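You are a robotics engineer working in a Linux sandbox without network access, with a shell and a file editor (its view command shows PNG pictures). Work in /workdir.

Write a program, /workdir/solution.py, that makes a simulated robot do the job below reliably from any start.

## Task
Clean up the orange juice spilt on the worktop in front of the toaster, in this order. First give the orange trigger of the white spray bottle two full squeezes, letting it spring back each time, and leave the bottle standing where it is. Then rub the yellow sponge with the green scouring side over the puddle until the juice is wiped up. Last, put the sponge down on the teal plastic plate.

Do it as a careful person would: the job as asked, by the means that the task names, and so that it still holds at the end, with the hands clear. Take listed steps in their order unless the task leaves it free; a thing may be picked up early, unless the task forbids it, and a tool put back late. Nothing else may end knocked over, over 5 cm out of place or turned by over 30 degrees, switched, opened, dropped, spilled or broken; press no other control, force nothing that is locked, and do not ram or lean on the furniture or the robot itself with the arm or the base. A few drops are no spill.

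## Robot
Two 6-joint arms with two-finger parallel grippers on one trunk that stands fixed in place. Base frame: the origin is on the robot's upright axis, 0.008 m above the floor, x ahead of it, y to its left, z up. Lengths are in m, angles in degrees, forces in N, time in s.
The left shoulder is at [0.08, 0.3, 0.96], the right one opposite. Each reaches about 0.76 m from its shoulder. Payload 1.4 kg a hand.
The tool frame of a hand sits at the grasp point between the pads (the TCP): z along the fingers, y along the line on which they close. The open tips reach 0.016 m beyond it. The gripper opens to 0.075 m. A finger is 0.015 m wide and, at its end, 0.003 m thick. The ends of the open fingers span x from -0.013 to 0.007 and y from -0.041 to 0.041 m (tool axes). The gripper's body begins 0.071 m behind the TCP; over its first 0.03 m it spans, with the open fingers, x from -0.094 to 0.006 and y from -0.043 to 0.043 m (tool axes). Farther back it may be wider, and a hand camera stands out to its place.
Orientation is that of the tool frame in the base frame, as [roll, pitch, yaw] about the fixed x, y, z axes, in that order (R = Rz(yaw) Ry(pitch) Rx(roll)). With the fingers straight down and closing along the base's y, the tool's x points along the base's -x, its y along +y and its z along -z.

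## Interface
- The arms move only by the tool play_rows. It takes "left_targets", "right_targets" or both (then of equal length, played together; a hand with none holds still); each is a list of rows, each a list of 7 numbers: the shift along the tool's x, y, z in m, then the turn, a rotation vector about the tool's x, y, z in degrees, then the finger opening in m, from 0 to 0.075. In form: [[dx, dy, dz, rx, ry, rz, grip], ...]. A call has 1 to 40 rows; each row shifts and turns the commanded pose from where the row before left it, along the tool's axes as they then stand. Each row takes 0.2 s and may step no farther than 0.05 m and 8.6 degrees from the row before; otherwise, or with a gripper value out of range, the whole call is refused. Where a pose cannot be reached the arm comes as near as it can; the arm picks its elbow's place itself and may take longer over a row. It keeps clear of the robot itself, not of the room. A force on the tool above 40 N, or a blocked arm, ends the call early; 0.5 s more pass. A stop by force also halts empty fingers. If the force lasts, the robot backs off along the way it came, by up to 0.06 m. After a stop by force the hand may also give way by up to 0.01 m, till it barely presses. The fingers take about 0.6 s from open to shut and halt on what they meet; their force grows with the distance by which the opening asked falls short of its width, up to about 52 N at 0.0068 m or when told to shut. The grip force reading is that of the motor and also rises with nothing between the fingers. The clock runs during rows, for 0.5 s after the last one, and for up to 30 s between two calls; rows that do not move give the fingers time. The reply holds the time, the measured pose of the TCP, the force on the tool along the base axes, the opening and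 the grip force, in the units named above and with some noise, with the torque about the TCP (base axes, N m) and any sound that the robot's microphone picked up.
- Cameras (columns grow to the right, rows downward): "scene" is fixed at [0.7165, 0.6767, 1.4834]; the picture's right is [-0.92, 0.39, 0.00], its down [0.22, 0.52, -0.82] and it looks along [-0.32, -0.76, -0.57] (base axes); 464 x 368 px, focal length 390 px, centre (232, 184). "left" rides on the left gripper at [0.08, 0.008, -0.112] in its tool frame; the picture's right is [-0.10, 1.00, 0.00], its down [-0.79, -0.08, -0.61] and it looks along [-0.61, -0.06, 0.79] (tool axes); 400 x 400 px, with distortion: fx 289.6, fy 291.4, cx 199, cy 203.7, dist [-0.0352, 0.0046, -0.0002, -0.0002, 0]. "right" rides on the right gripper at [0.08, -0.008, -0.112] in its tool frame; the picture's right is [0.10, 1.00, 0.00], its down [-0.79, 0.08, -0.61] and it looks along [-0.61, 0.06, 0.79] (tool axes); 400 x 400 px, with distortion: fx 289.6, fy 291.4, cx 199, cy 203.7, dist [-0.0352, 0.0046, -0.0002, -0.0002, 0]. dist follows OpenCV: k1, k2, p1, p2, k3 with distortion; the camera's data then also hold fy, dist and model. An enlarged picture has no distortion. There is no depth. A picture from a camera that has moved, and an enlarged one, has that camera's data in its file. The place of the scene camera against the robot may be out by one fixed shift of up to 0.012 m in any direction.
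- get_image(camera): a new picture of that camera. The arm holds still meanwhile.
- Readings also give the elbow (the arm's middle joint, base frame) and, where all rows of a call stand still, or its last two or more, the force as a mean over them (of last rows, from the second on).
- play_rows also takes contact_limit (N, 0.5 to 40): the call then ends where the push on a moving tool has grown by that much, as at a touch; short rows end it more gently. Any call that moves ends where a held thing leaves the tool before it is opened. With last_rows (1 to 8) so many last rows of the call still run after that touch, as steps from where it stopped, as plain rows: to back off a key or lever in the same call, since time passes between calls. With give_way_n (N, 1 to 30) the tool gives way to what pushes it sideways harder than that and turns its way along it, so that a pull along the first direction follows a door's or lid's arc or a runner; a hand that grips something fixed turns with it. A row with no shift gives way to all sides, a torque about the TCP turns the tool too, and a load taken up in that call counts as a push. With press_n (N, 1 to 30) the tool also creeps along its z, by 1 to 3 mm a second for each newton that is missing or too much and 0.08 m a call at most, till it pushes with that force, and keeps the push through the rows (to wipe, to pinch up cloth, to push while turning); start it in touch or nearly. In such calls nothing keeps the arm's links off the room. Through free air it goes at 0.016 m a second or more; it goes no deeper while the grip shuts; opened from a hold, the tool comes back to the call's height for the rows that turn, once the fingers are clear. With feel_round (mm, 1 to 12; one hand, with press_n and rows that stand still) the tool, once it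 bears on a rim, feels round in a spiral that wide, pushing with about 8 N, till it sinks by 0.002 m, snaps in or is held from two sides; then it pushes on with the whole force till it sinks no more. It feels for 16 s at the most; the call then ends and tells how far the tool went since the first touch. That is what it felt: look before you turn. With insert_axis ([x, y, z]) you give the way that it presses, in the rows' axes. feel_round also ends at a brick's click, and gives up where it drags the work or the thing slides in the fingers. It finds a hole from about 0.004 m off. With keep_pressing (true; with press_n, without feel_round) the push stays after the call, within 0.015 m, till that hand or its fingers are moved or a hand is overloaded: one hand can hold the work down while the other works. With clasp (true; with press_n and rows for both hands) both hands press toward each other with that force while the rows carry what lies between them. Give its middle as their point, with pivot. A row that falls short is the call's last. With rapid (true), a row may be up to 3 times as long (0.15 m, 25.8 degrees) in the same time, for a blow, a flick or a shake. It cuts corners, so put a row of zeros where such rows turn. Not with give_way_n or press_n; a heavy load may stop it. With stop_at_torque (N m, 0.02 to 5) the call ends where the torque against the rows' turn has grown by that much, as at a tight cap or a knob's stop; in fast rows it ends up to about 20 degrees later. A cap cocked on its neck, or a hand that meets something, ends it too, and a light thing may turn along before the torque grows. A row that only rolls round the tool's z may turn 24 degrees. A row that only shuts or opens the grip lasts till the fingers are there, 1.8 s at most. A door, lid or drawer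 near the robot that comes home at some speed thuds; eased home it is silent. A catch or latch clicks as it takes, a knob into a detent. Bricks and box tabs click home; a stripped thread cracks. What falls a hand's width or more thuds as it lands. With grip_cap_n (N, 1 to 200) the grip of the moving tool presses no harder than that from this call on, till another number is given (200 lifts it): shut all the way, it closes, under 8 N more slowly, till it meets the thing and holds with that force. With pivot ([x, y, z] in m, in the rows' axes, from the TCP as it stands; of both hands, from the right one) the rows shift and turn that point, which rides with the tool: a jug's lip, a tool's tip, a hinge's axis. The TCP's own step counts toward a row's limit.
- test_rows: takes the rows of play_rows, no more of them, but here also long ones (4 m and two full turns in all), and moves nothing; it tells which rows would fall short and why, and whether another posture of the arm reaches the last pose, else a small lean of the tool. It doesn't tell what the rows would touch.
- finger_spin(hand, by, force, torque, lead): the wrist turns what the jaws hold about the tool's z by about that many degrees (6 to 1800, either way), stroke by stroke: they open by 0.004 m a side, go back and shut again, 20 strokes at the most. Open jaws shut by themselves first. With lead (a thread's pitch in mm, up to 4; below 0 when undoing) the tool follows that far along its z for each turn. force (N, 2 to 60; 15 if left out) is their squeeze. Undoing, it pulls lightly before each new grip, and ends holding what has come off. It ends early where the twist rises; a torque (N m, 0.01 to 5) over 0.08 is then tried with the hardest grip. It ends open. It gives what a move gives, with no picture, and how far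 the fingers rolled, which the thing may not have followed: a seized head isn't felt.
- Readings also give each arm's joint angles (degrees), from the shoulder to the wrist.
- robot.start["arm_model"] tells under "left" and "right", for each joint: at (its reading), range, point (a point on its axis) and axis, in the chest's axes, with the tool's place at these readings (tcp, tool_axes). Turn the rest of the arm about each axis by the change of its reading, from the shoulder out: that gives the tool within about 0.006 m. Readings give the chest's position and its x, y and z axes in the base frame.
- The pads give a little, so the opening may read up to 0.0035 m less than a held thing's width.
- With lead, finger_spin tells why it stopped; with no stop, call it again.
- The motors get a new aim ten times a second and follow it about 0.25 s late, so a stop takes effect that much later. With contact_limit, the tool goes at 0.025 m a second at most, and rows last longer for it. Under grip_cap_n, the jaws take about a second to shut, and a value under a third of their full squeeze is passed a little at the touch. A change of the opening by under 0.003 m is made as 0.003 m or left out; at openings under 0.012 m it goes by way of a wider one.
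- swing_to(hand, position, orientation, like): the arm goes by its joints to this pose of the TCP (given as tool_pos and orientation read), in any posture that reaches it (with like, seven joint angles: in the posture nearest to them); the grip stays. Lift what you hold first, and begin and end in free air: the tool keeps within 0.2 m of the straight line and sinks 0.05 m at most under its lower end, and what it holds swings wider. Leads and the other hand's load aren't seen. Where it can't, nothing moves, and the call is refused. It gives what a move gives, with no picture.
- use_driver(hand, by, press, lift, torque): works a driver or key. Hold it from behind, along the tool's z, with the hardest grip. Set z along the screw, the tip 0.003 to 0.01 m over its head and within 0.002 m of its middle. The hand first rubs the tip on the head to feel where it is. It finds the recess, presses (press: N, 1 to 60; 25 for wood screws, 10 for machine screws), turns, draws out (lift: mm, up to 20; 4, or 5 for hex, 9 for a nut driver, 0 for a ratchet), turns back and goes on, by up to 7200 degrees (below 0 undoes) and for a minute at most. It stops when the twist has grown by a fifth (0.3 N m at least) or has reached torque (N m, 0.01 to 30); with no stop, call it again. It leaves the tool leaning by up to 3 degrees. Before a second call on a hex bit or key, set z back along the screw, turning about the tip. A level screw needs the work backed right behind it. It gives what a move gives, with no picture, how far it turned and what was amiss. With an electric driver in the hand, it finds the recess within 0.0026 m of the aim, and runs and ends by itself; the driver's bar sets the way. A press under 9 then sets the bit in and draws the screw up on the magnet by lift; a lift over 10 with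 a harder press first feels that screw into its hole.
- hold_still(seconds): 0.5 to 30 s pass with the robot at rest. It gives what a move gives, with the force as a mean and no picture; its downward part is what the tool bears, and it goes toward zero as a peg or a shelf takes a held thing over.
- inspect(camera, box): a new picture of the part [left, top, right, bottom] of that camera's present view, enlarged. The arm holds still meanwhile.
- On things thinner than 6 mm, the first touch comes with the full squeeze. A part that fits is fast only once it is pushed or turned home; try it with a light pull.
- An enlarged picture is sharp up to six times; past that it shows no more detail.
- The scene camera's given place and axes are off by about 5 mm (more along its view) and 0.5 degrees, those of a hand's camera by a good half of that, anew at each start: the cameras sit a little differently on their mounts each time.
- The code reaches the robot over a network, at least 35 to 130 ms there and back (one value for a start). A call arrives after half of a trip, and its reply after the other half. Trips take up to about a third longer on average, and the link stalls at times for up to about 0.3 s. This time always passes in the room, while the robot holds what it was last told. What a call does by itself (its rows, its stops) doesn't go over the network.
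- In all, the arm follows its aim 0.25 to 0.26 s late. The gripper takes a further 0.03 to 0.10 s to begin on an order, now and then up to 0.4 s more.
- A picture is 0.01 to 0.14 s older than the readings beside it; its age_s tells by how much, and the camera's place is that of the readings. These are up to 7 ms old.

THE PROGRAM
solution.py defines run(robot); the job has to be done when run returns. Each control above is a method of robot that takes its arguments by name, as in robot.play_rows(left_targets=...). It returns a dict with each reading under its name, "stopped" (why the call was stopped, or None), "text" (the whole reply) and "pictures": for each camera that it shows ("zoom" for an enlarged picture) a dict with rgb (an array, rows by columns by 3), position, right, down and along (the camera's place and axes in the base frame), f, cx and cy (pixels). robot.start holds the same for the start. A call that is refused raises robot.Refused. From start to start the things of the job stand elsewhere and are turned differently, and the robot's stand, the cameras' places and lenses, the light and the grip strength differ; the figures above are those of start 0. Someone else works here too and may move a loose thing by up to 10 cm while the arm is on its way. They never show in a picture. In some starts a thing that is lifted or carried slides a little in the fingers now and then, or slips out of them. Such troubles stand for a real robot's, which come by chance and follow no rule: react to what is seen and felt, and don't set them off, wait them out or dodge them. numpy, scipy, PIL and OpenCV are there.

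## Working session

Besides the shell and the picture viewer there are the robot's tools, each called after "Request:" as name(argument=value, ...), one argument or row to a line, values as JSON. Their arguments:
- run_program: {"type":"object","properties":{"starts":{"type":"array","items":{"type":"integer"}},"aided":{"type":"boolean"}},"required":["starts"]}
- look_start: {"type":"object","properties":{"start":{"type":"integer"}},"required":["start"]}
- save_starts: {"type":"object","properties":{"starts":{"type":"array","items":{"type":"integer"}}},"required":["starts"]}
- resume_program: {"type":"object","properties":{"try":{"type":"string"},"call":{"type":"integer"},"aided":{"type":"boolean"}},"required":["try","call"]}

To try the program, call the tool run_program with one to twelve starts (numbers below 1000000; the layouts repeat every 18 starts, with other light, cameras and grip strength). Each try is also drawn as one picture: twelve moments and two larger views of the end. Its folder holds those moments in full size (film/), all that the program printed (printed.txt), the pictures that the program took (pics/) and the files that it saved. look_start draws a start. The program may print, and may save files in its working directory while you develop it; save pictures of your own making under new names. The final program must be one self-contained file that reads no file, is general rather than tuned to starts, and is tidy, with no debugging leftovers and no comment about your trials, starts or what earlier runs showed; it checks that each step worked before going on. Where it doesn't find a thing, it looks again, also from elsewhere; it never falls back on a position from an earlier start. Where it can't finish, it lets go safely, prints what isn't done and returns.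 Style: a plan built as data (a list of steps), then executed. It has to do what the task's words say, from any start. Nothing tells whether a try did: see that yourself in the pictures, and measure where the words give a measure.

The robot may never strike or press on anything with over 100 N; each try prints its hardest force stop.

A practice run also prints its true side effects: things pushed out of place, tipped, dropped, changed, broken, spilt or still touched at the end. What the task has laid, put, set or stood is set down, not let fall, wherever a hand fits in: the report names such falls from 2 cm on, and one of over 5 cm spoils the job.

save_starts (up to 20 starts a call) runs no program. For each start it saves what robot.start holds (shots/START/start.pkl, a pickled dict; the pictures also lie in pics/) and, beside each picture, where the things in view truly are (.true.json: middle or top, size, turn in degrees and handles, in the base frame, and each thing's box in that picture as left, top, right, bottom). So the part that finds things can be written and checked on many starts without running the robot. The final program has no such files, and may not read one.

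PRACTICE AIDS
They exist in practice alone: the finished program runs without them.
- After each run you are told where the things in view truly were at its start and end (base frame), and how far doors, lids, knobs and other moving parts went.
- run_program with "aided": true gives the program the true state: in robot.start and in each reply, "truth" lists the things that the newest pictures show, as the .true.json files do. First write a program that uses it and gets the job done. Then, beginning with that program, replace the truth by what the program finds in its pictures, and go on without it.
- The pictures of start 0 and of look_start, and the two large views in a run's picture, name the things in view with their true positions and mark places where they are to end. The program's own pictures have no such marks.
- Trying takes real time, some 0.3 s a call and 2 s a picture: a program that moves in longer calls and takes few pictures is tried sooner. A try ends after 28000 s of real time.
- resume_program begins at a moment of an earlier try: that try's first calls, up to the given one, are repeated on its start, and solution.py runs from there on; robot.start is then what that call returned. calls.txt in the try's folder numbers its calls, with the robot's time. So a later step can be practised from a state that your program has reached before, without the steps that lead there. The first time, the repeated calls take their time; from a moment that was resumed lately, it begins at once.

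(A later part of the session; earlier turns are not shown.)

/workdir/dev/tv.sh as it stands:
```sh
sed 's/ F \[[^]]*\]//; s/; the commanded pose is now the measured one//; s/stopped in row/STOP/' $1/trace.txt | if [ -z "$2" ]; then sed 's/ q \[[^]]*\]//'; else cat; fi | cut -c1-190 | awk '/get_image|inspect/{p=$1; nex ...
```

Request:
run_program(
  starts=[100,1101,2102,3103,40104,50105,600106,700107,8108,9109,110,111111],
  aided=false,
)

```text
start 100: the program ran to its end; ended at 120 s after 82 calls; force stops 0; side effects: none; picture: runs/018_start100/film.png
truly, at the start (base frame, m): second spray bottle trigger middle [0.586, -0.294, 1.127], turned to -0.0 degrees (shut 0.0, open 20.0); sponge middle [0.58, 0.032, 0.918]; plastic plate middle [0.568, 0.284, 0.913], turned -41.0 degrees; spray bottle middle [0.563, -0.322, 1.037], turned -130.0 degrees; egg cup middle [0.711, -0.394, 0.929], turned -90.0 degrees; pot cupboard right door middle [0.461, -0.301, 0.474], turned to 0.0 degrees (shut 0.0, open 105.0)
truly, at the end (base frame, m): second spray bottle trigger middle [0.59, -0.29, 1.127], turned to -0.0 degrees (shut 0.0, open 20.0); sponge middle [0.566, 0.285, 0.927]; plastic plate middle [0.569, 0.284, 0.913], turned -41.0 degrees; spray bottle middle [0.566, -0.318, 1.037], turned -131.0 degrees; egg cup middle [0.711, -0.394, 0.929], turned -90.0 degrees
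truly, parts that move: second spray bottle trigger turns from 0 (shut) to 20 (open) degrees: -0 at the start, -0 to 20 on the way, -0 at the end; pot cupboard right door turns from 0 (shut) to 105 (open) degrees: 0 at the start, 0 to 0 on the way, 0 at the end; right toaster lever slides from 0 (shut) to 68 (open) mm: -0 at the start, -0 to -0 on the way, -0 at the end; left browning slider slides from 0 (shut) to 54 (open) mm: 27 at the start, 27 to 27 on the way, 27 at the end; left toaster lever slides from 0 (shut) to 68 (open) mm: -0 at the start, -0 to -0 on the way, -0 at the end; right browning slider slides from 0 (shut) to 54 (open) mm: 27 at the start, 27 to 27 on the way, 27 at the end
Done: sprayed twice, wiped up the juice and put the sponge on the plate.

start 1101: the program ran to its end; ended at 195 s after 109 calls; force stops 0; side effects: none; picture: runs/018_start1101/film.png
truly, at the start (base frame, m): second spray bottle trigger middle [0.573, -0.157, 1.126], turned to -0.0 degrees (shut 0.0, open 20.0); sponge middle [0.554, 0.184, 0.917]; plastic plate middle [0.545, 0.363, 0.912], turned -169.0 degrees; spray bottle middle [0.552, -0.187, 1.035], turned -125.0 degrees; egg cup middle [0.706, -0.246, 0.928], turned -85.0 degrees; pot cupboard left door middle [0.413, 0.246, 0.473], turned to 0.0 degrees (shut 0.0, open 105.0)
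truly, at the end (base frame, m): second spray bottle trigger middle [0.58, -0.155, 1.126], turned to -0.0 degrees (shut 0.0, open 20.0); sponge middle [0.542, 0.368, 0.926]; plastic plate middle [0.548, 0.363, 0.912], turned -169.0 degrees; spray bottle middle [0.556, -0.183, 1.035], turned -131.0 degrees; egg cup middle [0.706, -0.246, 0.928], turned -85.0 degrees
truly, parts that move: second spray bottle trigger turns from 0 (shut) to 20 (open) degrees: -0 at the start, -0 to 20 on the way, -0 at the end; pot cupboard left door turns from 0 (shut) to 105 (open) degrees: 0 at the start, 0 to 0 on the way, 0 at the end; right toaster lever slides from 0 (shut) to 68 (open) mm: -0 at the start, -0 to -0 on the way, -0 at the end; left toaster lever slides from 0 (shut) to 68 (open) mm: -0 at the start, -0 to -0 on the way, -0 at the end; left browning slider slides from 0 (shut) to 54 (open) mm: 27 at the start, 27 to 27 on the way, 27 at the end; right browning slider slides from 0 (shut) to 54 (open) mm: 27 at the start, 27 to 27 on the way, 27 at the end; left cancel key slides from 0 (shut) to 2 (open) mm: -0 at the start, -0 to -0 on the way, -0 at the end
pick up the sponge: the sponge is not where it was seen
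Done: sprayed twice, wiped up the juice and put the sponge on the plate.

start 2102: the program ran to its end; ended at 134 s after 87 calls; force stops 0; side effects: none; picture: runs/018_start2102/film.png
truly, at the start (base frame, m): second spray bottle trigger middle [0.588, -0.146, 1.144], turned to -0.0 degrees (shut 0.0, open 20.0); sponge middle [0.525, 0.141, 0.935]; plastic plate middle [0.59, 0.364, 0.93], turned 89.0 degrees; spray bottle middle [0.568, -0.177, 1.054], turned -123.0 degrees; pot cupboard left door middle [0.415, 0.251, 0.491], turned to 0.0 degrees (shut 0.0, open 105.0); egg cup middle [0.723, -0.231, 0.947], turned -83.0 degrees; pot cupboard right door middle [0.421, -0.175, 0.491], turned to 12.5 degrees (shut 0.0, open 105.0); left browning slider middle [0.72, 0.157, 0.963], slid to 0.027 (shut 0.0, open 0.054)
truly, at the end (base frame, m): second spray bottle trigger middle [0.589, -0.144, 1.144], turned to -0.0 degrees (shut 0.0, open 20.0); sponge middle [0.585, 0.364, 0.944]; plastic plate middle [0.59, 0.364, 0.93], turned 89.0 degrees; spray bottle middle [0.569, -0.175, 1.054], turned -124.0 degrees; egg cup middle [0.723, -0.231, 0.947], turned -83.0 degrees
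truly, parts that move: second spray bottle trigger turns from 0 (shut) to 20 (open) degrees: -0 at the start, -0 to 20 on the way, -0 at the end; pot cupboard left door turns from 0 (shut) to 105 (open) degrees: 0 at the start, 0 to 0 on the way, 0 at the end; pot cupboard right door turns from 0 (shut) to 105 (open) degrees: 12.5 at the start, 12.5 to 12.5 on the way, 12.5 at the end; left browning slider slides from 0 (shut) to 54 (open) mm: 27 at the start, 27 to 27 on the way, 27 at the end; right browning slider slides from 0 (shut) to 54 (open) mm: 27 at the start, 27 to 27 on the way, 27 at the end; right toaster lever slides from 0 (shut) to 68 (open) mm: -0 at the start, -0 to -0 on the way, -0 at the end; left toaster lever slides from 0 (shut) to 68 (open) mm: -0 at the start, -0 to -0 on the way, -0 at the end
Done: sprayed twice, wiped up the juice and put the sponge on the plate.

start 3103: the program ran to its end; ended at 121 s after 84 calls; force stops 0; side effects: none; picture: runs/018_start3103/film.png
truly, at the start (base frame, m): second spray bottle trigger middle [0.631, -0.203, 1.145], turned to -0.0 degrees (shut 0.0, open 20.0); sponge middle [0.521, 0.062, 0.936]; plastic plate middle [0.563, 0.252, 0.931], turned 67.0 degrees; spray bottle middle [0.61, -0.233, 1.055], turned -125.0 degrees; egg cup middle [0.764, -0.291, 0.947], turned -85.0 degrees; pot cupboard right door middle [0.507, -0.221, 0.492], turned to 0.0 degrees (shut 0.0, open 105.0); pot cupboard left door middle [0.468, 0.198, 0.492], turned to 0.0 degrees (shut 0.0, open 105.0)
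truly, at the end (base frame, m): second spray bottle trigger middle [0.633, -0.2, 1.145], turned to -0.0 degrees (shut 0.0, open 20.0); sponge middle [0.563, 0.254, 0.945]; plastic plate middle [0.565, 0.251, 0.931], turned 67.0 degrees; spray bottle middle [0.611, -0.23, 1.055], turned -127.0 degrees
truly, parts that move: second spray bottle trigger turns from 0 (shut) to 20 (open) degrees: -0 at the start, -0 to 20 on the way, -0 at the end; pot cupboard right door turns from 0 (shut) to 105 (open) degrees: 0 at the start, 0 to 0 on the way, 0 at the end; pot cupboard left door turns from 0 (shut) to 105 (open) degrees: 0 at the start, 0 to 0 on the way, 0 at the end; right toaster lever slides from 0 (shut) to 68 (open) mm: -0 at the start, -0 to -0 on the way, -0 at the end; left browning slider slides from 0 (shut) to 54 (open) mm: 27 at the start, 27 to 27 on the way, 27 at the end; left toaster lever slides from 0 (shut) to 68 (open) mm: -0 at the start, -0 to -0 on the way, -0 at the end; right browning slider slides from 0 (shut) to 54 (open) mm: 27 at the start, 27 to 27 on the way, 27 at the end
Done: sprayed twice, wiped up the juice and put the sponge on the plate.

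start 40104: the program ran to its end; ended at 117 s after 75 calls; force stops 0; side effects: none; picture: runs/018_start40104/film.png
truly, at the start (base frame, m): second spray bottle trigger middle [0.552, -0.285, 1.127], turned to -0.0 degrees (shut 0.0, open 20.0); sponge middle [0.433, -0.009, 0.918]; plastic plate middle [0.623, 0.242, 0.913], turned 7.0 degrees; spray bottle middle [0.528, -0.313, 1.037], turned -130.0 degrees; egg cup middle [0.676, -0.386, 0.929], turned -90.0 degrees; pot cupboard right door middle [0.427, -0.291, 0.474], turned to 0.0 degrees (shut 0.0, open 105.0)
truly, at the end (base frame, m): second spray bottle trigger middle [0.555, -0.282, 1.127], turned to -0.0 degrees (shut 0.0, open 20.0); sponge middle [0.621, 0.243, 0.927]; plastic plate middle [0.625, 0.242, 0.913], turned 7.0 degrees; spray bottle middle [0.531, -0.31, 1.037], turned -131.0 degrees; egg cup middle [0.676, -0.386, 0.929], turned -90.0 degrees
truly, parts that move: second spray bottle trigger turns from 0 (shut) to 20 (open) degrees: -0 at the start, -0 to 20 on the way, -0 at the end; pot cupboard right door turns from 0 (shut) to 105 (open) degrees: 0 at the start, 0 to 0 on the way, 0 at the end; left cancel key slides from 0 (shut) to 2 (open) mm: -0 at the start, -0 to -0 on the way, -0 at the end; left browning slider slides from 0 (shut) to 54 (open) mm: 27 at the start, 27 to 27 on the way, 27 at the end; right toaster lever slides from 0 (shut) to 68 (open) mm: -0 at the start, -0 to -0 on the way, -0 at the end; left toaster lever slides from 0 (shut) to 68 (open) mm: -0 at the start, -0 to -0 on the way, -0 at the end; right browning slider slides from 0 (shut) to 54 (open) mm: 27 at the start, 27 to 27 on the way, 27 at the end; timer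 clear key slides from 0 (shut) to 2 (open) mm: -0 at the start, -0 to -0 on the way, -0 at the end
Done: sprayed twice, wiped up the juice and put the sponge on the plate.

start 50105: the program ran to its end; ended at 120 s after 90 calls; force stops 0; side effects: none; picture: runs/018_start50105/film.png
truly, at the start (base frame, m): second spray bottle trigger middle [0.495, -0.266, 1.143], turned to -0.0 degrees (shut 0.0, open 20.0); sponge middle [0.441, 0.036, 0.934]; plastic plate middle [0.533, 0.208, 0.929], turned 101.0 degrees; spray bottle middle [0.471, -0.293, 1.053], turned -132.0 degrees; egg cup middle [0.616, -0.37, 0.946], turned -92.0 degrees
truly, at the end (base frame, m): second spray bottle trigger middle [0.495, -0.261, 1.143], turned to -0.0 degrees (shut 0.0, open 20.0); sponge middle [0.528, 0.216, 0.944]; plastic plate middle [0.535, 0.208, 0.929], turned 101.0 degrees; spray bottle middle [0.471, -0.289, 1.053], turned -130.0 degrees; egg cup middle [0.616, -0.37, 0.946], turned -92.0 degrees; right browning slider middle [0.668, -0.121, 0.962], slid to 0.027 (shut 0.0, open 0.054); right cancel key middle [0.703, -0.122, 1.113], slid to -0.0 (shut 0.0, open 0.002)
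truly, parts that move: second spray bottle trigger turns from 0 (shut) to 20 (open) degrees: -0 at the start, -0 to 20 on the way, -0 at the end; right browning slider slides from 0 (shut) to 54 (open) mm: 27 at the start, 27 to 27 on the way, 27 at the end; right cancel key slides from 0 (shut) to 2 (open) mm: -0 at the start, -0 to -0 on the way, -0 at the end; left browning slider slides from 0 (shut) to 54 (open) mm: 27 at the start, 27 to 27 on the way, 27 at the end; left cancel key slides from 0 (shut) to 2 (open) mm: -0 at the start, -0 to -0 on the way, -0 at the end; right toaster lever slides from 0 (shut) to 68 (open) mm: -0 at the start, -0 to -0 on the way, -0 at the end; left toaster lever slides from 0 (shut) to 68 (open) mm: -0 at the start, -0 to -0 on the way, -0 at the end; timer clear key slides from 0 (shut) to 2 (open) mm: -0 at the start, -0 to -0 on the way, -0 at the end
Done: sprayed twice, wiped up the juice and put the sponge on the plate.

start 600106: the program ran to its end; ended at 130 s after 85 calls; force stops 0; side effects: none; picture: runs/018_start600106/film.png
truly, at the start (base frame, m): second spray bottle trigger middle [0.531, -0.264, 1.141], turned to -0.0 degrees (shut 0.0, open 20.0); sponge middle [0.469, 0.018, 0.932]; plastic plate middle [0.557, 0.298, 0.927], turned -27.0 degrees; spray bottle middle [0.507, -0.292, 1.051], turned -130.0 degrees; egg cup middle [0.656, -0.363, 0.943], turned -90.0 degrees; pot cupboard right door middle [0.406, -0.27, 0.488], turned to 0.0 degrees (shut 0.0, open 105.0); pot cupboard left door middle [0.349, 0.157, 0.488], turned to 15.8 degrees (shut 0.0, open 105.0)
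truly, at the end (base frame, m): second spray bottle trigger middle [0.534, -0.258, 1.141], turned to -0.0 degrees (shut 0.0, open 20.0); sponge middle [0.549, 0.298, 0.941]; plastic plate middle [0.557, 0.298, 0.927], turned -27.0 degrees; spray bottle middle [0.51, -0.286, 1.051], turned -130.0 degrees; egg cup middle [0.656, -0.363, 0.943], turned -90.0 degrees
truly, parts that move: second spray bottle trigger turns from 0 (shut) to 20 (open) degrees: -0 at the start, -0 to 20 on the way, -0 at the end; pot cupboard right door turns from 0 (shut) to 105 (open) degrees: 0 at the start, 0 to 0 on the way, 0 at the end; pot cupboard left door turns from 0 (shut) to 105 (open) degrees: 15.8 at the start, 15.8 to 15.8 on the way, 15.8 at the end; left browning slider slides from 0 (shut) to 54 (open) mm: 27 at the start, 27 to 27 on the way, 27 at the end; right toaster lever slides from 0 (shut) to 68 (open) mm: -0 at the start, -0 to -0 on the way, -0 at the end; left toaster lever slides from 0 (shut) to 68 (open) mm: -0 at the start, -0 to -0 on the way, -0 at the end; right browning slider slides from 0 (shut) to 54 (open) mm: 27 at the start, 27 to 27 on the way, 27 at the end; timer start key slides from 0 (shut) to 2 (open) mm: -0 at the start, -0 to -0 on the way, -0 at the end
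Done: sprayed twice, wiped up the juice and put the sponge on the plate.

start 700107: the program ran to its end; ended at 186 s after 131 calls; force stops 0; side effects: none; picture: runs/018_start700107/film.png
truly, at the start (base frame, m): second spray bottle trigger middle [0.542, -0.226, 1.14], turned to -0.0 degrees (shut 0.0, open 20.0); sponge middle [0.515, 0.118, 0.931]; plastic plate middle [0.493, 0.341, 0.926], turned -95.0 degrees; spray bottle middle [0.52, -0.256, 1.05], turned -126.0 degrees; egg cup middle [0.673, -0.318, 0.943], turned -86.0 degrees; pot cupboard right door middle [0.418, -0.24, 0.487], turned to 0.0 degrees (shut 0.0, open 105.0)
truly, at the end (base frame, m): second spray bottle trigger middle [0.544, -0.223, 1.14], turned to -0.0 degrees (shut 0.0, open 20.0); sponge middle [0.487, 0.343, 0.94]; plastic plate middle [0.493, 0.341, 0.926], turned -95.0 degrees; spray bottle middle [0.522, -0.252, 1.05], turned -128.0 degrees
truly, parts that move: second spray bottle trigger turns from 0 (shut) to 20 (open) degrees: -0 at the start, -0 to 20 on the way, -0 at the end; pot cupboard right door turns from 0 (shut) to 105 (open) degrees: 0 at the start, 0 to 0 on the way, 0 at the end; right browning slider slides from 0 (shut) to 54 (open) mm: 27 at the start, 27 to 27 on the way, 27 at the end; left browning slider slides from 0 (shut) to 54 (open) mm: 27 at the start, 27 to 27 on the way, 27 at the end; right toaster lever slides from 0 (shut) to 68 (open) mm: -0 at the start, -0 to -0 on the way, -0 at the end; left toaster lever slides from 0 (shut) to 68 (open) mm: -0 at the start, -0 to -0 on the way, -0 at the end
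Done: sprayed twice, wiped up the juice and put the sponge on the plate.

start 8108: the program ran to its end; ended at 142 s after 84 calls; force stops 0; side effects: none; picture: runs/018_start8108/film.png
truly, at the start (base frame, m): second spray bottle trigger middle [0.6, 0.168, 1.132], turned to -0.0 degrees (shut 0.0, open 20.0); sponge middle [0.451, 0.448, 0.923]; plastic plate middle [0.295, 0.566, 0.917], turned -97.0 degrees; left browning slider middle [0.549, 0.495, 0.95], slid to 0.027 (shut 0.0, open 0.054); left cancel key middle [0.576, 0.517, 1.101], slid to -0.0 (shut 0.0, open 0.002); left toaster lever middle [0.626, 0.558, 1.038], slid to -0.0 (shut 0.0, open 0.068); smart display middle [0.519, 0.748, 0.967], turned -47.0 degrees; timer clear key middle [0.554, 0.74, 1.007], slid to -0.0 (shut 0.0, open 0.002); timer start key middle [0.534, 0.762, 1.007], slid to -0.0 (shut 0.0, open 0.002); add thirty seconds key middle [0.513, 0.784, 1.007], slid to -0.0 (shut 0.0, open 0.002)
truly, at the end (base frame, m): second spray bottle trigger middle [0.599, 0.173, 1.132], turned to -0.0 degrees (shut 0.0, open 20.0); sponge middle [0.293, 0.565, 0.932]; plastic plate middle [0.298, 0.566, 0.917], turned -97.0 degrees
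truly, parts that move: second spray bottle trigger turns from 0 (shut) to 20 (open) degrees: -0 at the start, -0 to 20 on the way, -0 at the end; left browning slider slides from 0 (shut) to 54 (open) mm: 27 at the start, 27 to 27 on the way, 27 at the end; left cancel key slides from 0 (shut) to 2 (open) mm: -0 at the start, -0 to -0 on the way, -0 at the end; left toaster lever slides from 0 (shut) to 68 (open) mm: -0 at the start, -0 to -0 on the way, -0 at the end; timer clear key slides from 0 (shut) to 2 (open) mm: -0 at the start, -0 to -0 on the way, -0 at the end; timer start key slides from 0 (shut) to 2 (open) mm: -0 at the start, -0 to -0 on the way, -0 at the end; add thirty seconds key slides from 0 (shut) to 2 (open) mm: -0 at the start, -0 to -0 on the way, -0 at the end; right toaster lever slides from 0 (shut) to 68 (open) mm: -0 at the start, -0 to -0 on the way, -0 at the end
Done: sprayed twice, wiped up the juice and put the sponge on the plate.

start 9109: the program ran to its end; ended at 121 s after 84 calls; force stops 0; side effects: none; picture: runs/018_start9109/film.png
truly, at the start (base frame, m): second spray bottle trigger middle [0.55, -0.286, 1.145], turned to -0.0 degrees (shut 0.0, open 20.0); sponge middle [0.563, -0.001, 0.936]; plastic plate middle [0.652, 0.252, 0.931], turned 36.0 degrees; spray bottle middle [0.526, -0.313, 1.054], turned -132.0 degrees; egg cup middle [0.672, -0.39, 0.947], turned -92.0 degrees; pot cupboard right door middle [0.372, -0.291, 0.492], turned to 15.0 degrees (shut 0.0, open 105.0); pot cupboard left door middle [0.439, 0.133, 0.492], turned to 0.0 degrees (shut 0.0, open 105.0)
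truly, at the end (base frame, m): second spray bottle trigger middle [0.555, -0.28, 1.145], turned to -0.0 degrees (shut 0.0, open 20.0); sponge middle [0.65, 0.253, 0.945]; plastic plate middle [0.654, 0.252, 0.931], turned 36.0 degrees; spray bottle middle [0.53, -0.307, 1.054], turned -134.0 degrees; egg cup middle [0.672, -0.39, 0.947], turned -92.0 degrees
truly, parts that move: second spray bottle trigger turns from 0 (shut) to 20 (open) degrees: -0 at the start, -0 to 20 on the way, -0 at the end; pot cupboard right door turns from 0 (shut) to 105 (open) degrees: 15 at the start, 15 to 15 on the way, 15 at the end; pot cupboard left door turns from 0 (shut) to 105 (open) degrees: 0 at the start, 0 to 0 on the way, 0 at the end; right toaster lever slides from 0 (shut) to 68 (open) mm: -0 at the start, -0 to -0 on the way, -0 at the end; left cancel key slides from 0 (shut) to 2 (open) mm: -0 at the start, -0 to -0 on the way, -0 at the end; left toaster lever slides from 0 (shut) to 68 (open) mm: -0 at the start, -0 to -0 on the way, -0 at the end; left browning slider slides from 0 (shut) to 54 (open) mm: 27 at the start, 27 to 27 on the way, 27 at the end; right browning slider slides from 0 (shut) to 54 (open) mm: 27 at the start, 27 to 27 on the way, 27 at the end
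Done: sprayed twice, wiped up the juice and put the sponge on the plate.

start 110: the program ran to its end; ended at 143 s after 97 calls; force stops 0; side effects: none; picture: runs/018_start110/film.png
truly, at the start (base frame, m): second spray bottle trigger middle [0.55, -0.26, 1.127], turned to -0.0 degrees (shut 0.0, open 20.0); sponge middle [0.585, 0.05, 0.918]; plastic plate middle [0.556, 0.251, 0.913], turned 138.0 degrees; spray bottle middle [0.528, -0.289, 1.037], turned -127.0 degrees; egg cup middle [0.68, -0.354, 0.929], turned -87.0 degrees; pot cupboard right door middle [0.426, -0.272, 0.474], turned to 0.0 degrees (shut 0.0, open 105.0)
truly, at the end (base frame, m): second spray bottle trigger middle [0.553, -0.256, 1.127], turned to -0.0 degrees (shut 0.0, open 20.0); sponge middle [0.551, 0.255, 0.927]; plastic plate middle [0.556, 0.251, 0.913], turned 138.0 degrees; spray bottle middle [0.53, -0.285, 1.037], turned -129.0 degrees; egg cup middle [0.68, -0.354, 0.929], turned -87.0 degrees
truly, parts that move: second spray bottle trigger turns from 0 (shut) to 20 (open) degrees: -0 at the start, -0 to 20 on the way, -0 at the end; pot cupboard right door turns from 0 (shut) to 105 (open) degrees: 0 at the start, 0 to 0 on the way, 0 at the end; right browning slider slides from 0 (shut) to 54 (open) mm: 27 at the start, 27 to 27 on the way, 27 at the end; right toaster lever slides from 0 (shut) to 68 (open) mm: -0 at the start, -0 to -0 on the way, -0 at the end; left browning slider slides from 0 (shut) to 54 (open) mm: 27 at the start, 27 to 27 on the way, 27 at the end; left toaster lever slides from 0 (shut) to 68 (open) mm: -0 at the start, -0 to -0 on the way, -0 at the end; timer clear key slides from 0 (shut) to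 2 (open) mm: -0 at the start, -0 to -0 on the way, -0 at the end; timer start key slides from 0 (shut) to 2 (open) mm: -0 at the start, -0 to -0 on the way, -0 at the end
Done: sprayed twice, wiped up the juice and put the sponge on the plate.

start 111111: the program ran to its end; ended at 136 s after 89 calls; force stops 0; side effects: none; picture: runs/018_start111111/film.png
truly, at the start (base frame, m): second spray bottle trigger middle [0.542, -0.226, 1.14], turned to -0.0 degrees (shut 0.0, open 20.0); sponge middle [0.515, 0.118, 0.931]; plastic plate middle [0.493, 0.341, 0.926], turned -95.0 degrees; spray bottle middle [0.52, -0.256, 1.05], turned -126.0 degrees; pot cupboard right door middle [0.418, -0.24, 0.487], turned to 0.0 degrees (shut 0.0, open 105.0)
truly, at the end (base frame, m): second spray bottle trigger middle [0.544, -0.223, 1.14], turned to -0.0 degrees (shut 0.0, open 20.0); sponge middle [0.488, 0.346, 0.94]; plastic plate middle [0.494, 0.341, 0.926], turned -95.0 degrees; spray bottle middle [0.521, -0.252, 1.05], turned -128.0 degrees; egg cup middle [0.673, -0.318, 0.943], turned -86.0 degrees
truly, parts that move: second spray bottle trigger turns from 0 (shut) to 20 (open) degrees: -0 at the start, -0 to 20 on the way, -0 at the end; pot cupboard right door turns from 0 (shut) to 105 (open) degrees: 0 at the start, 0 to 0 on the way, 0 at the end; left cancel key slides from 0 (shut) to 2 (open) mm: -0 at the start, -0 to -0 on the way, -0 at the end; left browning slider slides from 0 (shut) to 54 (open) mm: 27 at the start, 27 to 27 on the way, 27 at the end; left toaster lever slides from 0 (shut) to 68 (open) mm: -0 at the start, -0 to -0 on the way, -0 at the end; right browning slider slides from 0 (shut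) to 54 (open) mm: 27 at the start, 27 to 27 on the way, 27 at the end; right toaster lever slides from 0 (shut) to 68 (open) mm: -0 at the start, -0 to -0 on the way, -0 at the end; timer clear key slides from 0 (shut) to 2 (open) mm: -0 at the start, -0 to -0 on the way, -0 at the end
Done: sprayed twice, wiped up the juice and put the sponge on the plate.
```

```bash
cd /workdir/dev; python3 st.py 018; cd ..; sh dev/tv.sh runs/018_start1101 q | sed -n '/pick up the sponge/,$p' | cut -c1-220 | head -150
```

```text
018_start100 SQr[ 14.8 -1.1 -11.5] 0.0488 33.5c SQr[ 16.6 1. -14.7] 0.0445 32.7c st[(11506,40),(570,134)] STOP#58the held thing left  tips[-4.9 -0.6 20.3] st[] F12 
018_start110 SQr[ 16.8 -0.1 -13.9] 0.0462 31.5c SQr[ 15.9 1.2 -13.3] 0.0425 33.9c st[(14860,53),(24,258),(22,220)] STOP#73the held thing left  tips[-6.5 -0.1 20.7] st[] F16 
018_start1101 SQl[ 16.1 -2.1 -12.6] 0.0502 33.9c SQl[ 14.7 2.6 -11.6] 0.0418 32.8c st[(11594,54),(119,148),(114,147)] !! pick up the sponge: the sponge is not where it was seen STOP#83the held thing left  tips[-9.8 -0.7 19.4] STOP#89the held thing left  st[] F14 ['plaS6:0.78', 'spoH69:0.55']
018_start111111 SQl[ 13.6 -0.2 -12. ] 0.0483 33.2c SQl[ 13.6 -1.5 -14.9] 0.0468 34.0c st[(13551,17)] STOP#65the held thing left  tips[-7.5 0.6 19.2] st[] F15 
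018_start2102 SQl[ 15.8 -0.2 -14. ] 0.0468 32.4c SQl[ 16.1 -1. -13.2] 0.0471 32.6c st[(10734,78),(1099,121),(242,159)] STOP#62the held thing left  tips[-8.4 0.3 19.4] STOP#67the held thing left  st[] F12 
018_start3103 SQr[ 14.8 -0.5 -11.8] 0.0476 31.5c SQr[ 13.5 -2.3 -13.9] 0.0468 30.6c st[(11177,22)] tips[-5.7 0.2 21.7] st[] F14 
018_start40104 SQr[ 15.1 1.7 -13.9] 0.0429 29.9c SQr[ 13.9 -0.8 -11.9] 0.0493 30.8c st[(12567,17),(883,104)] tips[-6.4 1.6 21.3] st[] F11 
018_start50105 SQl[ 16.6 -1. -12.1] 0.05 33.5c SQl[ 13.4 -0.3 -13.1] 0.049 30.2c st[(14304,35),(177,83),(58,61)] STOP#67the held thing left  tips[-6.9 0.1 19.1] STOP#72the held thing left  st[] F12 
018_start600106 SQl[ 16.8 2.4 -15.2] 0.0429 30.2c SQl[ 15.2 0.1 -13. ] 0.0489 27.9c st[(11798,34)] tips[-8.8 -1.7 24.9] st[] F18 
018_start700107 SQl[ 16.6 -0.1 -12.2] 0.0495 32.4c SQl[ 13.4 -2. -11.9] 0.0491 33.0c st[(11758,30),(67,162)] STOP#106the held thing left  tips[-6.4 -0.5 19.6] st[] F15 ['sprS11:0.55', 'sprS12:0.55', 'sprS13:0.4', 'sprS14:0.4', 'sprS15:0.55', 'sprS18:0.55', 'sprS19:0.56', 'sprS20:0.37', 'sprS21:0.4', 'sprS22:0.55', 'sprS28:0.55', 'sprS29:0.56', 'sprS30:0.34', 'sprS31:0.41', 'sprS32:0.55', 'sprS35:0.55', 'sprS36:0.56', 'sprS37:0.34', 'sprS38:0.37', 'sprS39:0.55', 'sprS65:0.53', 'sprS66:0.53', 'sprS67:0.41', 'sprS68:0.37', 'sprS69:0.53', 'sprS72:0.53', 'sprS73:0.53', 'sprS74:0.41', 'sprS75:0.36', 'sprS76:0.53', 'plaS119:0.74']
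018_start8108 OOR#3 SQl[ 13.2 2.3 -13.7] 0.0428 32.4c SQl[ 13.9 -0.2 -11.7] 0.0498 31.7c st[(8621,19),(43,127)] STOP#60the held thing left  tips[-10.3 0.4 18.2] st[] F8 
018_start9109 SQr[ 13.6 -2.7 -12. ] 0.0432 29.0c SQr[ 15.2 1.2 -11.6] 0.0421 29.4c st[(11870,51),(1019,143)] tips[-3.6 0.5 17.9] st[] F17 
== pick up the sponge
#55   > fit plate S [0.5333 0.387  0.9059] yaw -0.3 up [-0.  0.  1.] m 0.99  0.0s |   
#57   > fit sponge S [0.5503 0.1979 0.9055] yaw 62.5 up [ 0.   -0.01  1.  ] m 0.98  0.1s |   
#58 t=76.6 l n=18 [0.4892, 0.2126, 1.0274] w 0.0749 0.0 q [11, 7, 0, 95, 34, 90, 0]   
#59   > fit sponge H [0.5585 0.1776 0.9311] yaw 61.7 up [-0.05  0.03  1.  ] m 0.97  0.2s |   
     tips [-0.2 66.4 85.2] [0.5543 0.1799 0.9272]
#60 t=78.5 l n=3 [0.5241, 0.1859, 0.9863] w 0.0749 0.0 q [15, 20, 0, 86, 36, 96, 6]   
#61   > fit sponge H [0.5562 0.1778 0.9277] yaw 61.4 up [-0.05  0.04  1.  ] m 0.97  0.2s |   
     tips [-6.4 24.4 44.6] [0.554  0.1794 0.9262]
#62 t=81.4 l n=4 [0.5237, 0.1859, 0.9865] w 0.0399 0.0 q [15, 20, 0, 85, 37, 96, 6]   
#63 t=82.6 l n=3 [0.5476, 0.1799, 0.9687] w 0.0399 0.1 q [15, 26, 0, 82, 34, 95, 7]   
#64 t=85.7 l n=13 [0.5491, 0.1829, 0.9792] w 0.0399 0.1 q [12, 25, 0, 80, 36, 84, -6]   
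#65 t=87.3 l n=4 [0.5493, 0.1829, 0.9791] w 0.0749 0.1 q [12, 25, 0, 80, 36, 84, -7]   
#66 t=88.9 l n=5 [0.4925, 0.1994, 1.0235] w 0.0749 0.1 q [13, 8, 0, 94, 34, 89, -1]   
#67   > fit sponge H [0.5571 0.1784 0.9311] yaw 46.1 up [-0.05  0.04  1.  ] m 0.97  0.1s |   
     tips [-25.9  50.9  80.5] [0.5535 0.1812 0.9279]
#68 t=92.1 l n=9 [0.5351, 0.1599, 0.9817] w 0.0749 0.0 q [23, 44, 0, 44, 76, 123, 65]   
#69   > fit sponge H [0.5167 0.1697 0.939 ] yaw 140.9 up [-0.06 -0.08  0.99] m 0.4  0.2s |   
!! pick up the sponge: the sponge is not where it was seen
#70 t=124.6 l n=9 [0.4928, 0.1979, 1.0233] w 0.0749 0.1 q [13, 9, 0, 93, 35, 90, 0]   
#71 t=129.0 l n=19 [0.1845, 0.5195, 1.0989] w 0.0749 0.2 q [-61, -31, 0, 108, 57, 90, -1]   
#73   > fit plate S [0.5332 0.3871 0.9059] yaw -0.7 up [-0. -0.  1.] m 0.99  0.0s |   
#75   > fit sponge S [0.5486 0.2002 0.9072] yaw 47.5 up [ 0.   -0.01  1.  ] m 0.97  0.1s |   
#76 t=133.6 l n=18 [0.485, 0.2151, 1.026] w 0.0749 0.1 q [11, 6, 0, 96, 34, 90, 0]   
#77   > fit sponge H [0.5575 0.179  0.9311] yaw 45.9 up [-0.05  0.03  1.  ] m 0.98  0.1s |   
     tips [-20.5  67.   83.9] [0.5538 0.1818 0.927 ]
#78 t=136.6 l n=9 [0.5353, 0.1627, 0.9761] w 0.0749 0.2 q [23, 44, 0, 46, 75, 123, 64]   
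#79   > fit sponge H [0.517 0.17  0.938] yaw -38.8 up [-0.06 -0.08  0.99] m 0.41  0.3s |   
     tips [-19.4   3.3  38.9] [0.5541 0.1779 0.9213]
#80 t=138.7 l n=3 [0.5452, 0.1698, 0.9559] w 0.0749 0.0 q [22, 46, 0, 47, 72, 123, 64]   
#81   > fit sponge H [0.5201 0.1749 0.9328] yaw -38.3 up [-0.06 -0.08  0.99] m 0.44  0.3s |   
     tips [-9.8 -0.7 19.4] [0.5544 0.1809 0.9207]
#82 t=140.6 l n=2 [0.5476, 0.1714, 0.9276] w 0.0749 0.1 q [21, 45, 0, 56, 64, 123, 64]   
#83 t=142.6 l n=4 [0.5485, 0.1729, 0.9282] w 0.0429 6.8 q [21, 45, 0, 56, 64, 123, 64]  STOP 3 (left hand): the held thing left the tool ['stopped in row 3 (left hand): the held thing left t
#84 t=144.0 l n=4 [0.5484, 0.1726, 0.928] w 0.0429 6.5 q [21, 45, 0, 56, 64, 123, 64]   
#85 t=145.0 l n=2 [0.5475, 0.1732, 0.9538] w 0.0429 6.7 q [21, 46, 0, 49, 71, 123, 64]   
== wipe up the juice
#86 t=147.7 l n=11 [0.5095, 0.1102, 0.9471] w 0.0429 6.3 q [23, 26, 0, 84, 35, 90, 0]   
#87 t=156.3 l n=40 [0.5641, 0.0277, 0.9292] w 0.0433 7.4 q [28, 43, 0, 64, 33, 88, 0]   
#88 t=164.9 l n=40 [0.5163, 0.0286, 0.9295] w 0.0429 6.9 q [30, 33, 0, 80, 28, 88, 0]   
#89 t=166.7 l n=40 [0.5508, 0.0688, 0.9334] w 0.0429 7.0 q [24, 34, 0, 77, 28, 88, 0]  STOP 5 (left hand): the held thing left the tool ['stopped in row 5 (left hand): the held thing left th
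#90 t=168.3 l n=5 [0.509, 0.1097, 0.9455] w 0.0429 6.7 q [23, 26, 0, 84, 35, 90, 0]   
#91 t=170.1 l n=6 [0.513, 0.2028, 0.9581] w 0.0429 6.5 q [12, 21, 0, 89, 36, 91, 0]   
#92 t=170.9 r n=1 [0.2637, -0.1521, 1.0998] w 0.0749 0.1 q [36, -30, 0, 108, 57, 90, 0]   
#94   > stains [] expected [0.5789 0.0434 0.9065]
== put the sponge down on the plate
#96   > fit plate S [0.5333 0.387  0.9059] yaw -0.1 up [-0.  0.  1.] m 0.99  0.0s |   
#97 t=174.2 l n=10 [0.5159, 0.3866, 0.9673] w 0.0429 6.3 q [-10, 20, 0, 89, 36, 91, 0]   
#98   > fit plate H [0.5482 0.3666 0.9116] yaw 0.6 up [-0.06  0.    1.  ] m 0.99  0.0s |   
#99 t=175.2 l n=2 [0.531, 0.3686, 0.9674] w 0.0429 6.3 q [-8, 22, 0, 85, 37, 91, 0]   
#100   > fit plate H [0.5486 0.3641 0.9106] yaw 0.1 up [-0.06  0.    1.  ] m 1.0  0.0s |   
#101 t=177.3 l n=7 [0.5335, 0.368, 0.9359] w 0.0433 7.7 q [-8, 22, 0, 93, 27, 91, 0]   
#102 t=179.2 l n=4 [0.5336, 0.3689, 0.9395] w 0.0749 0.1 q [-8, 22, 0, 93, 27, 91, 0]   
#103 t=181.2 l n=7 [0.4901, 0.3587, 1.0029] w 0.0749 0.1 q [-7, 14, 0, 88, 44, 91, 0]   
#104 t=184.6 l n=14 [0.1851, 0.5165, 1.106] w 0.0749 0.0 q [-59, -31, 0, 107, 58, 92, 0]   
#106   > fit sponge S [0.5377 0.384  0.9176] yaw 8.9 up [ 0.01 -0.01  1.  ] m 0.85  0.1s |   
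#108   > fit plate S [0.5351 0.3876 0.9063] yaw -0.3 up [-0. -0.  1.] m 0.99  0.0s |   
== take the hands clear
#109 t=195.2 r n=9 [0.3089, -0.2977, 1.0976] w 0.0749 0.1 q [1, -31, 0, 108, 58, 90, 0]   
!! Done: sprayed twice, wiped up the juice and put the sponge on the plate.
```

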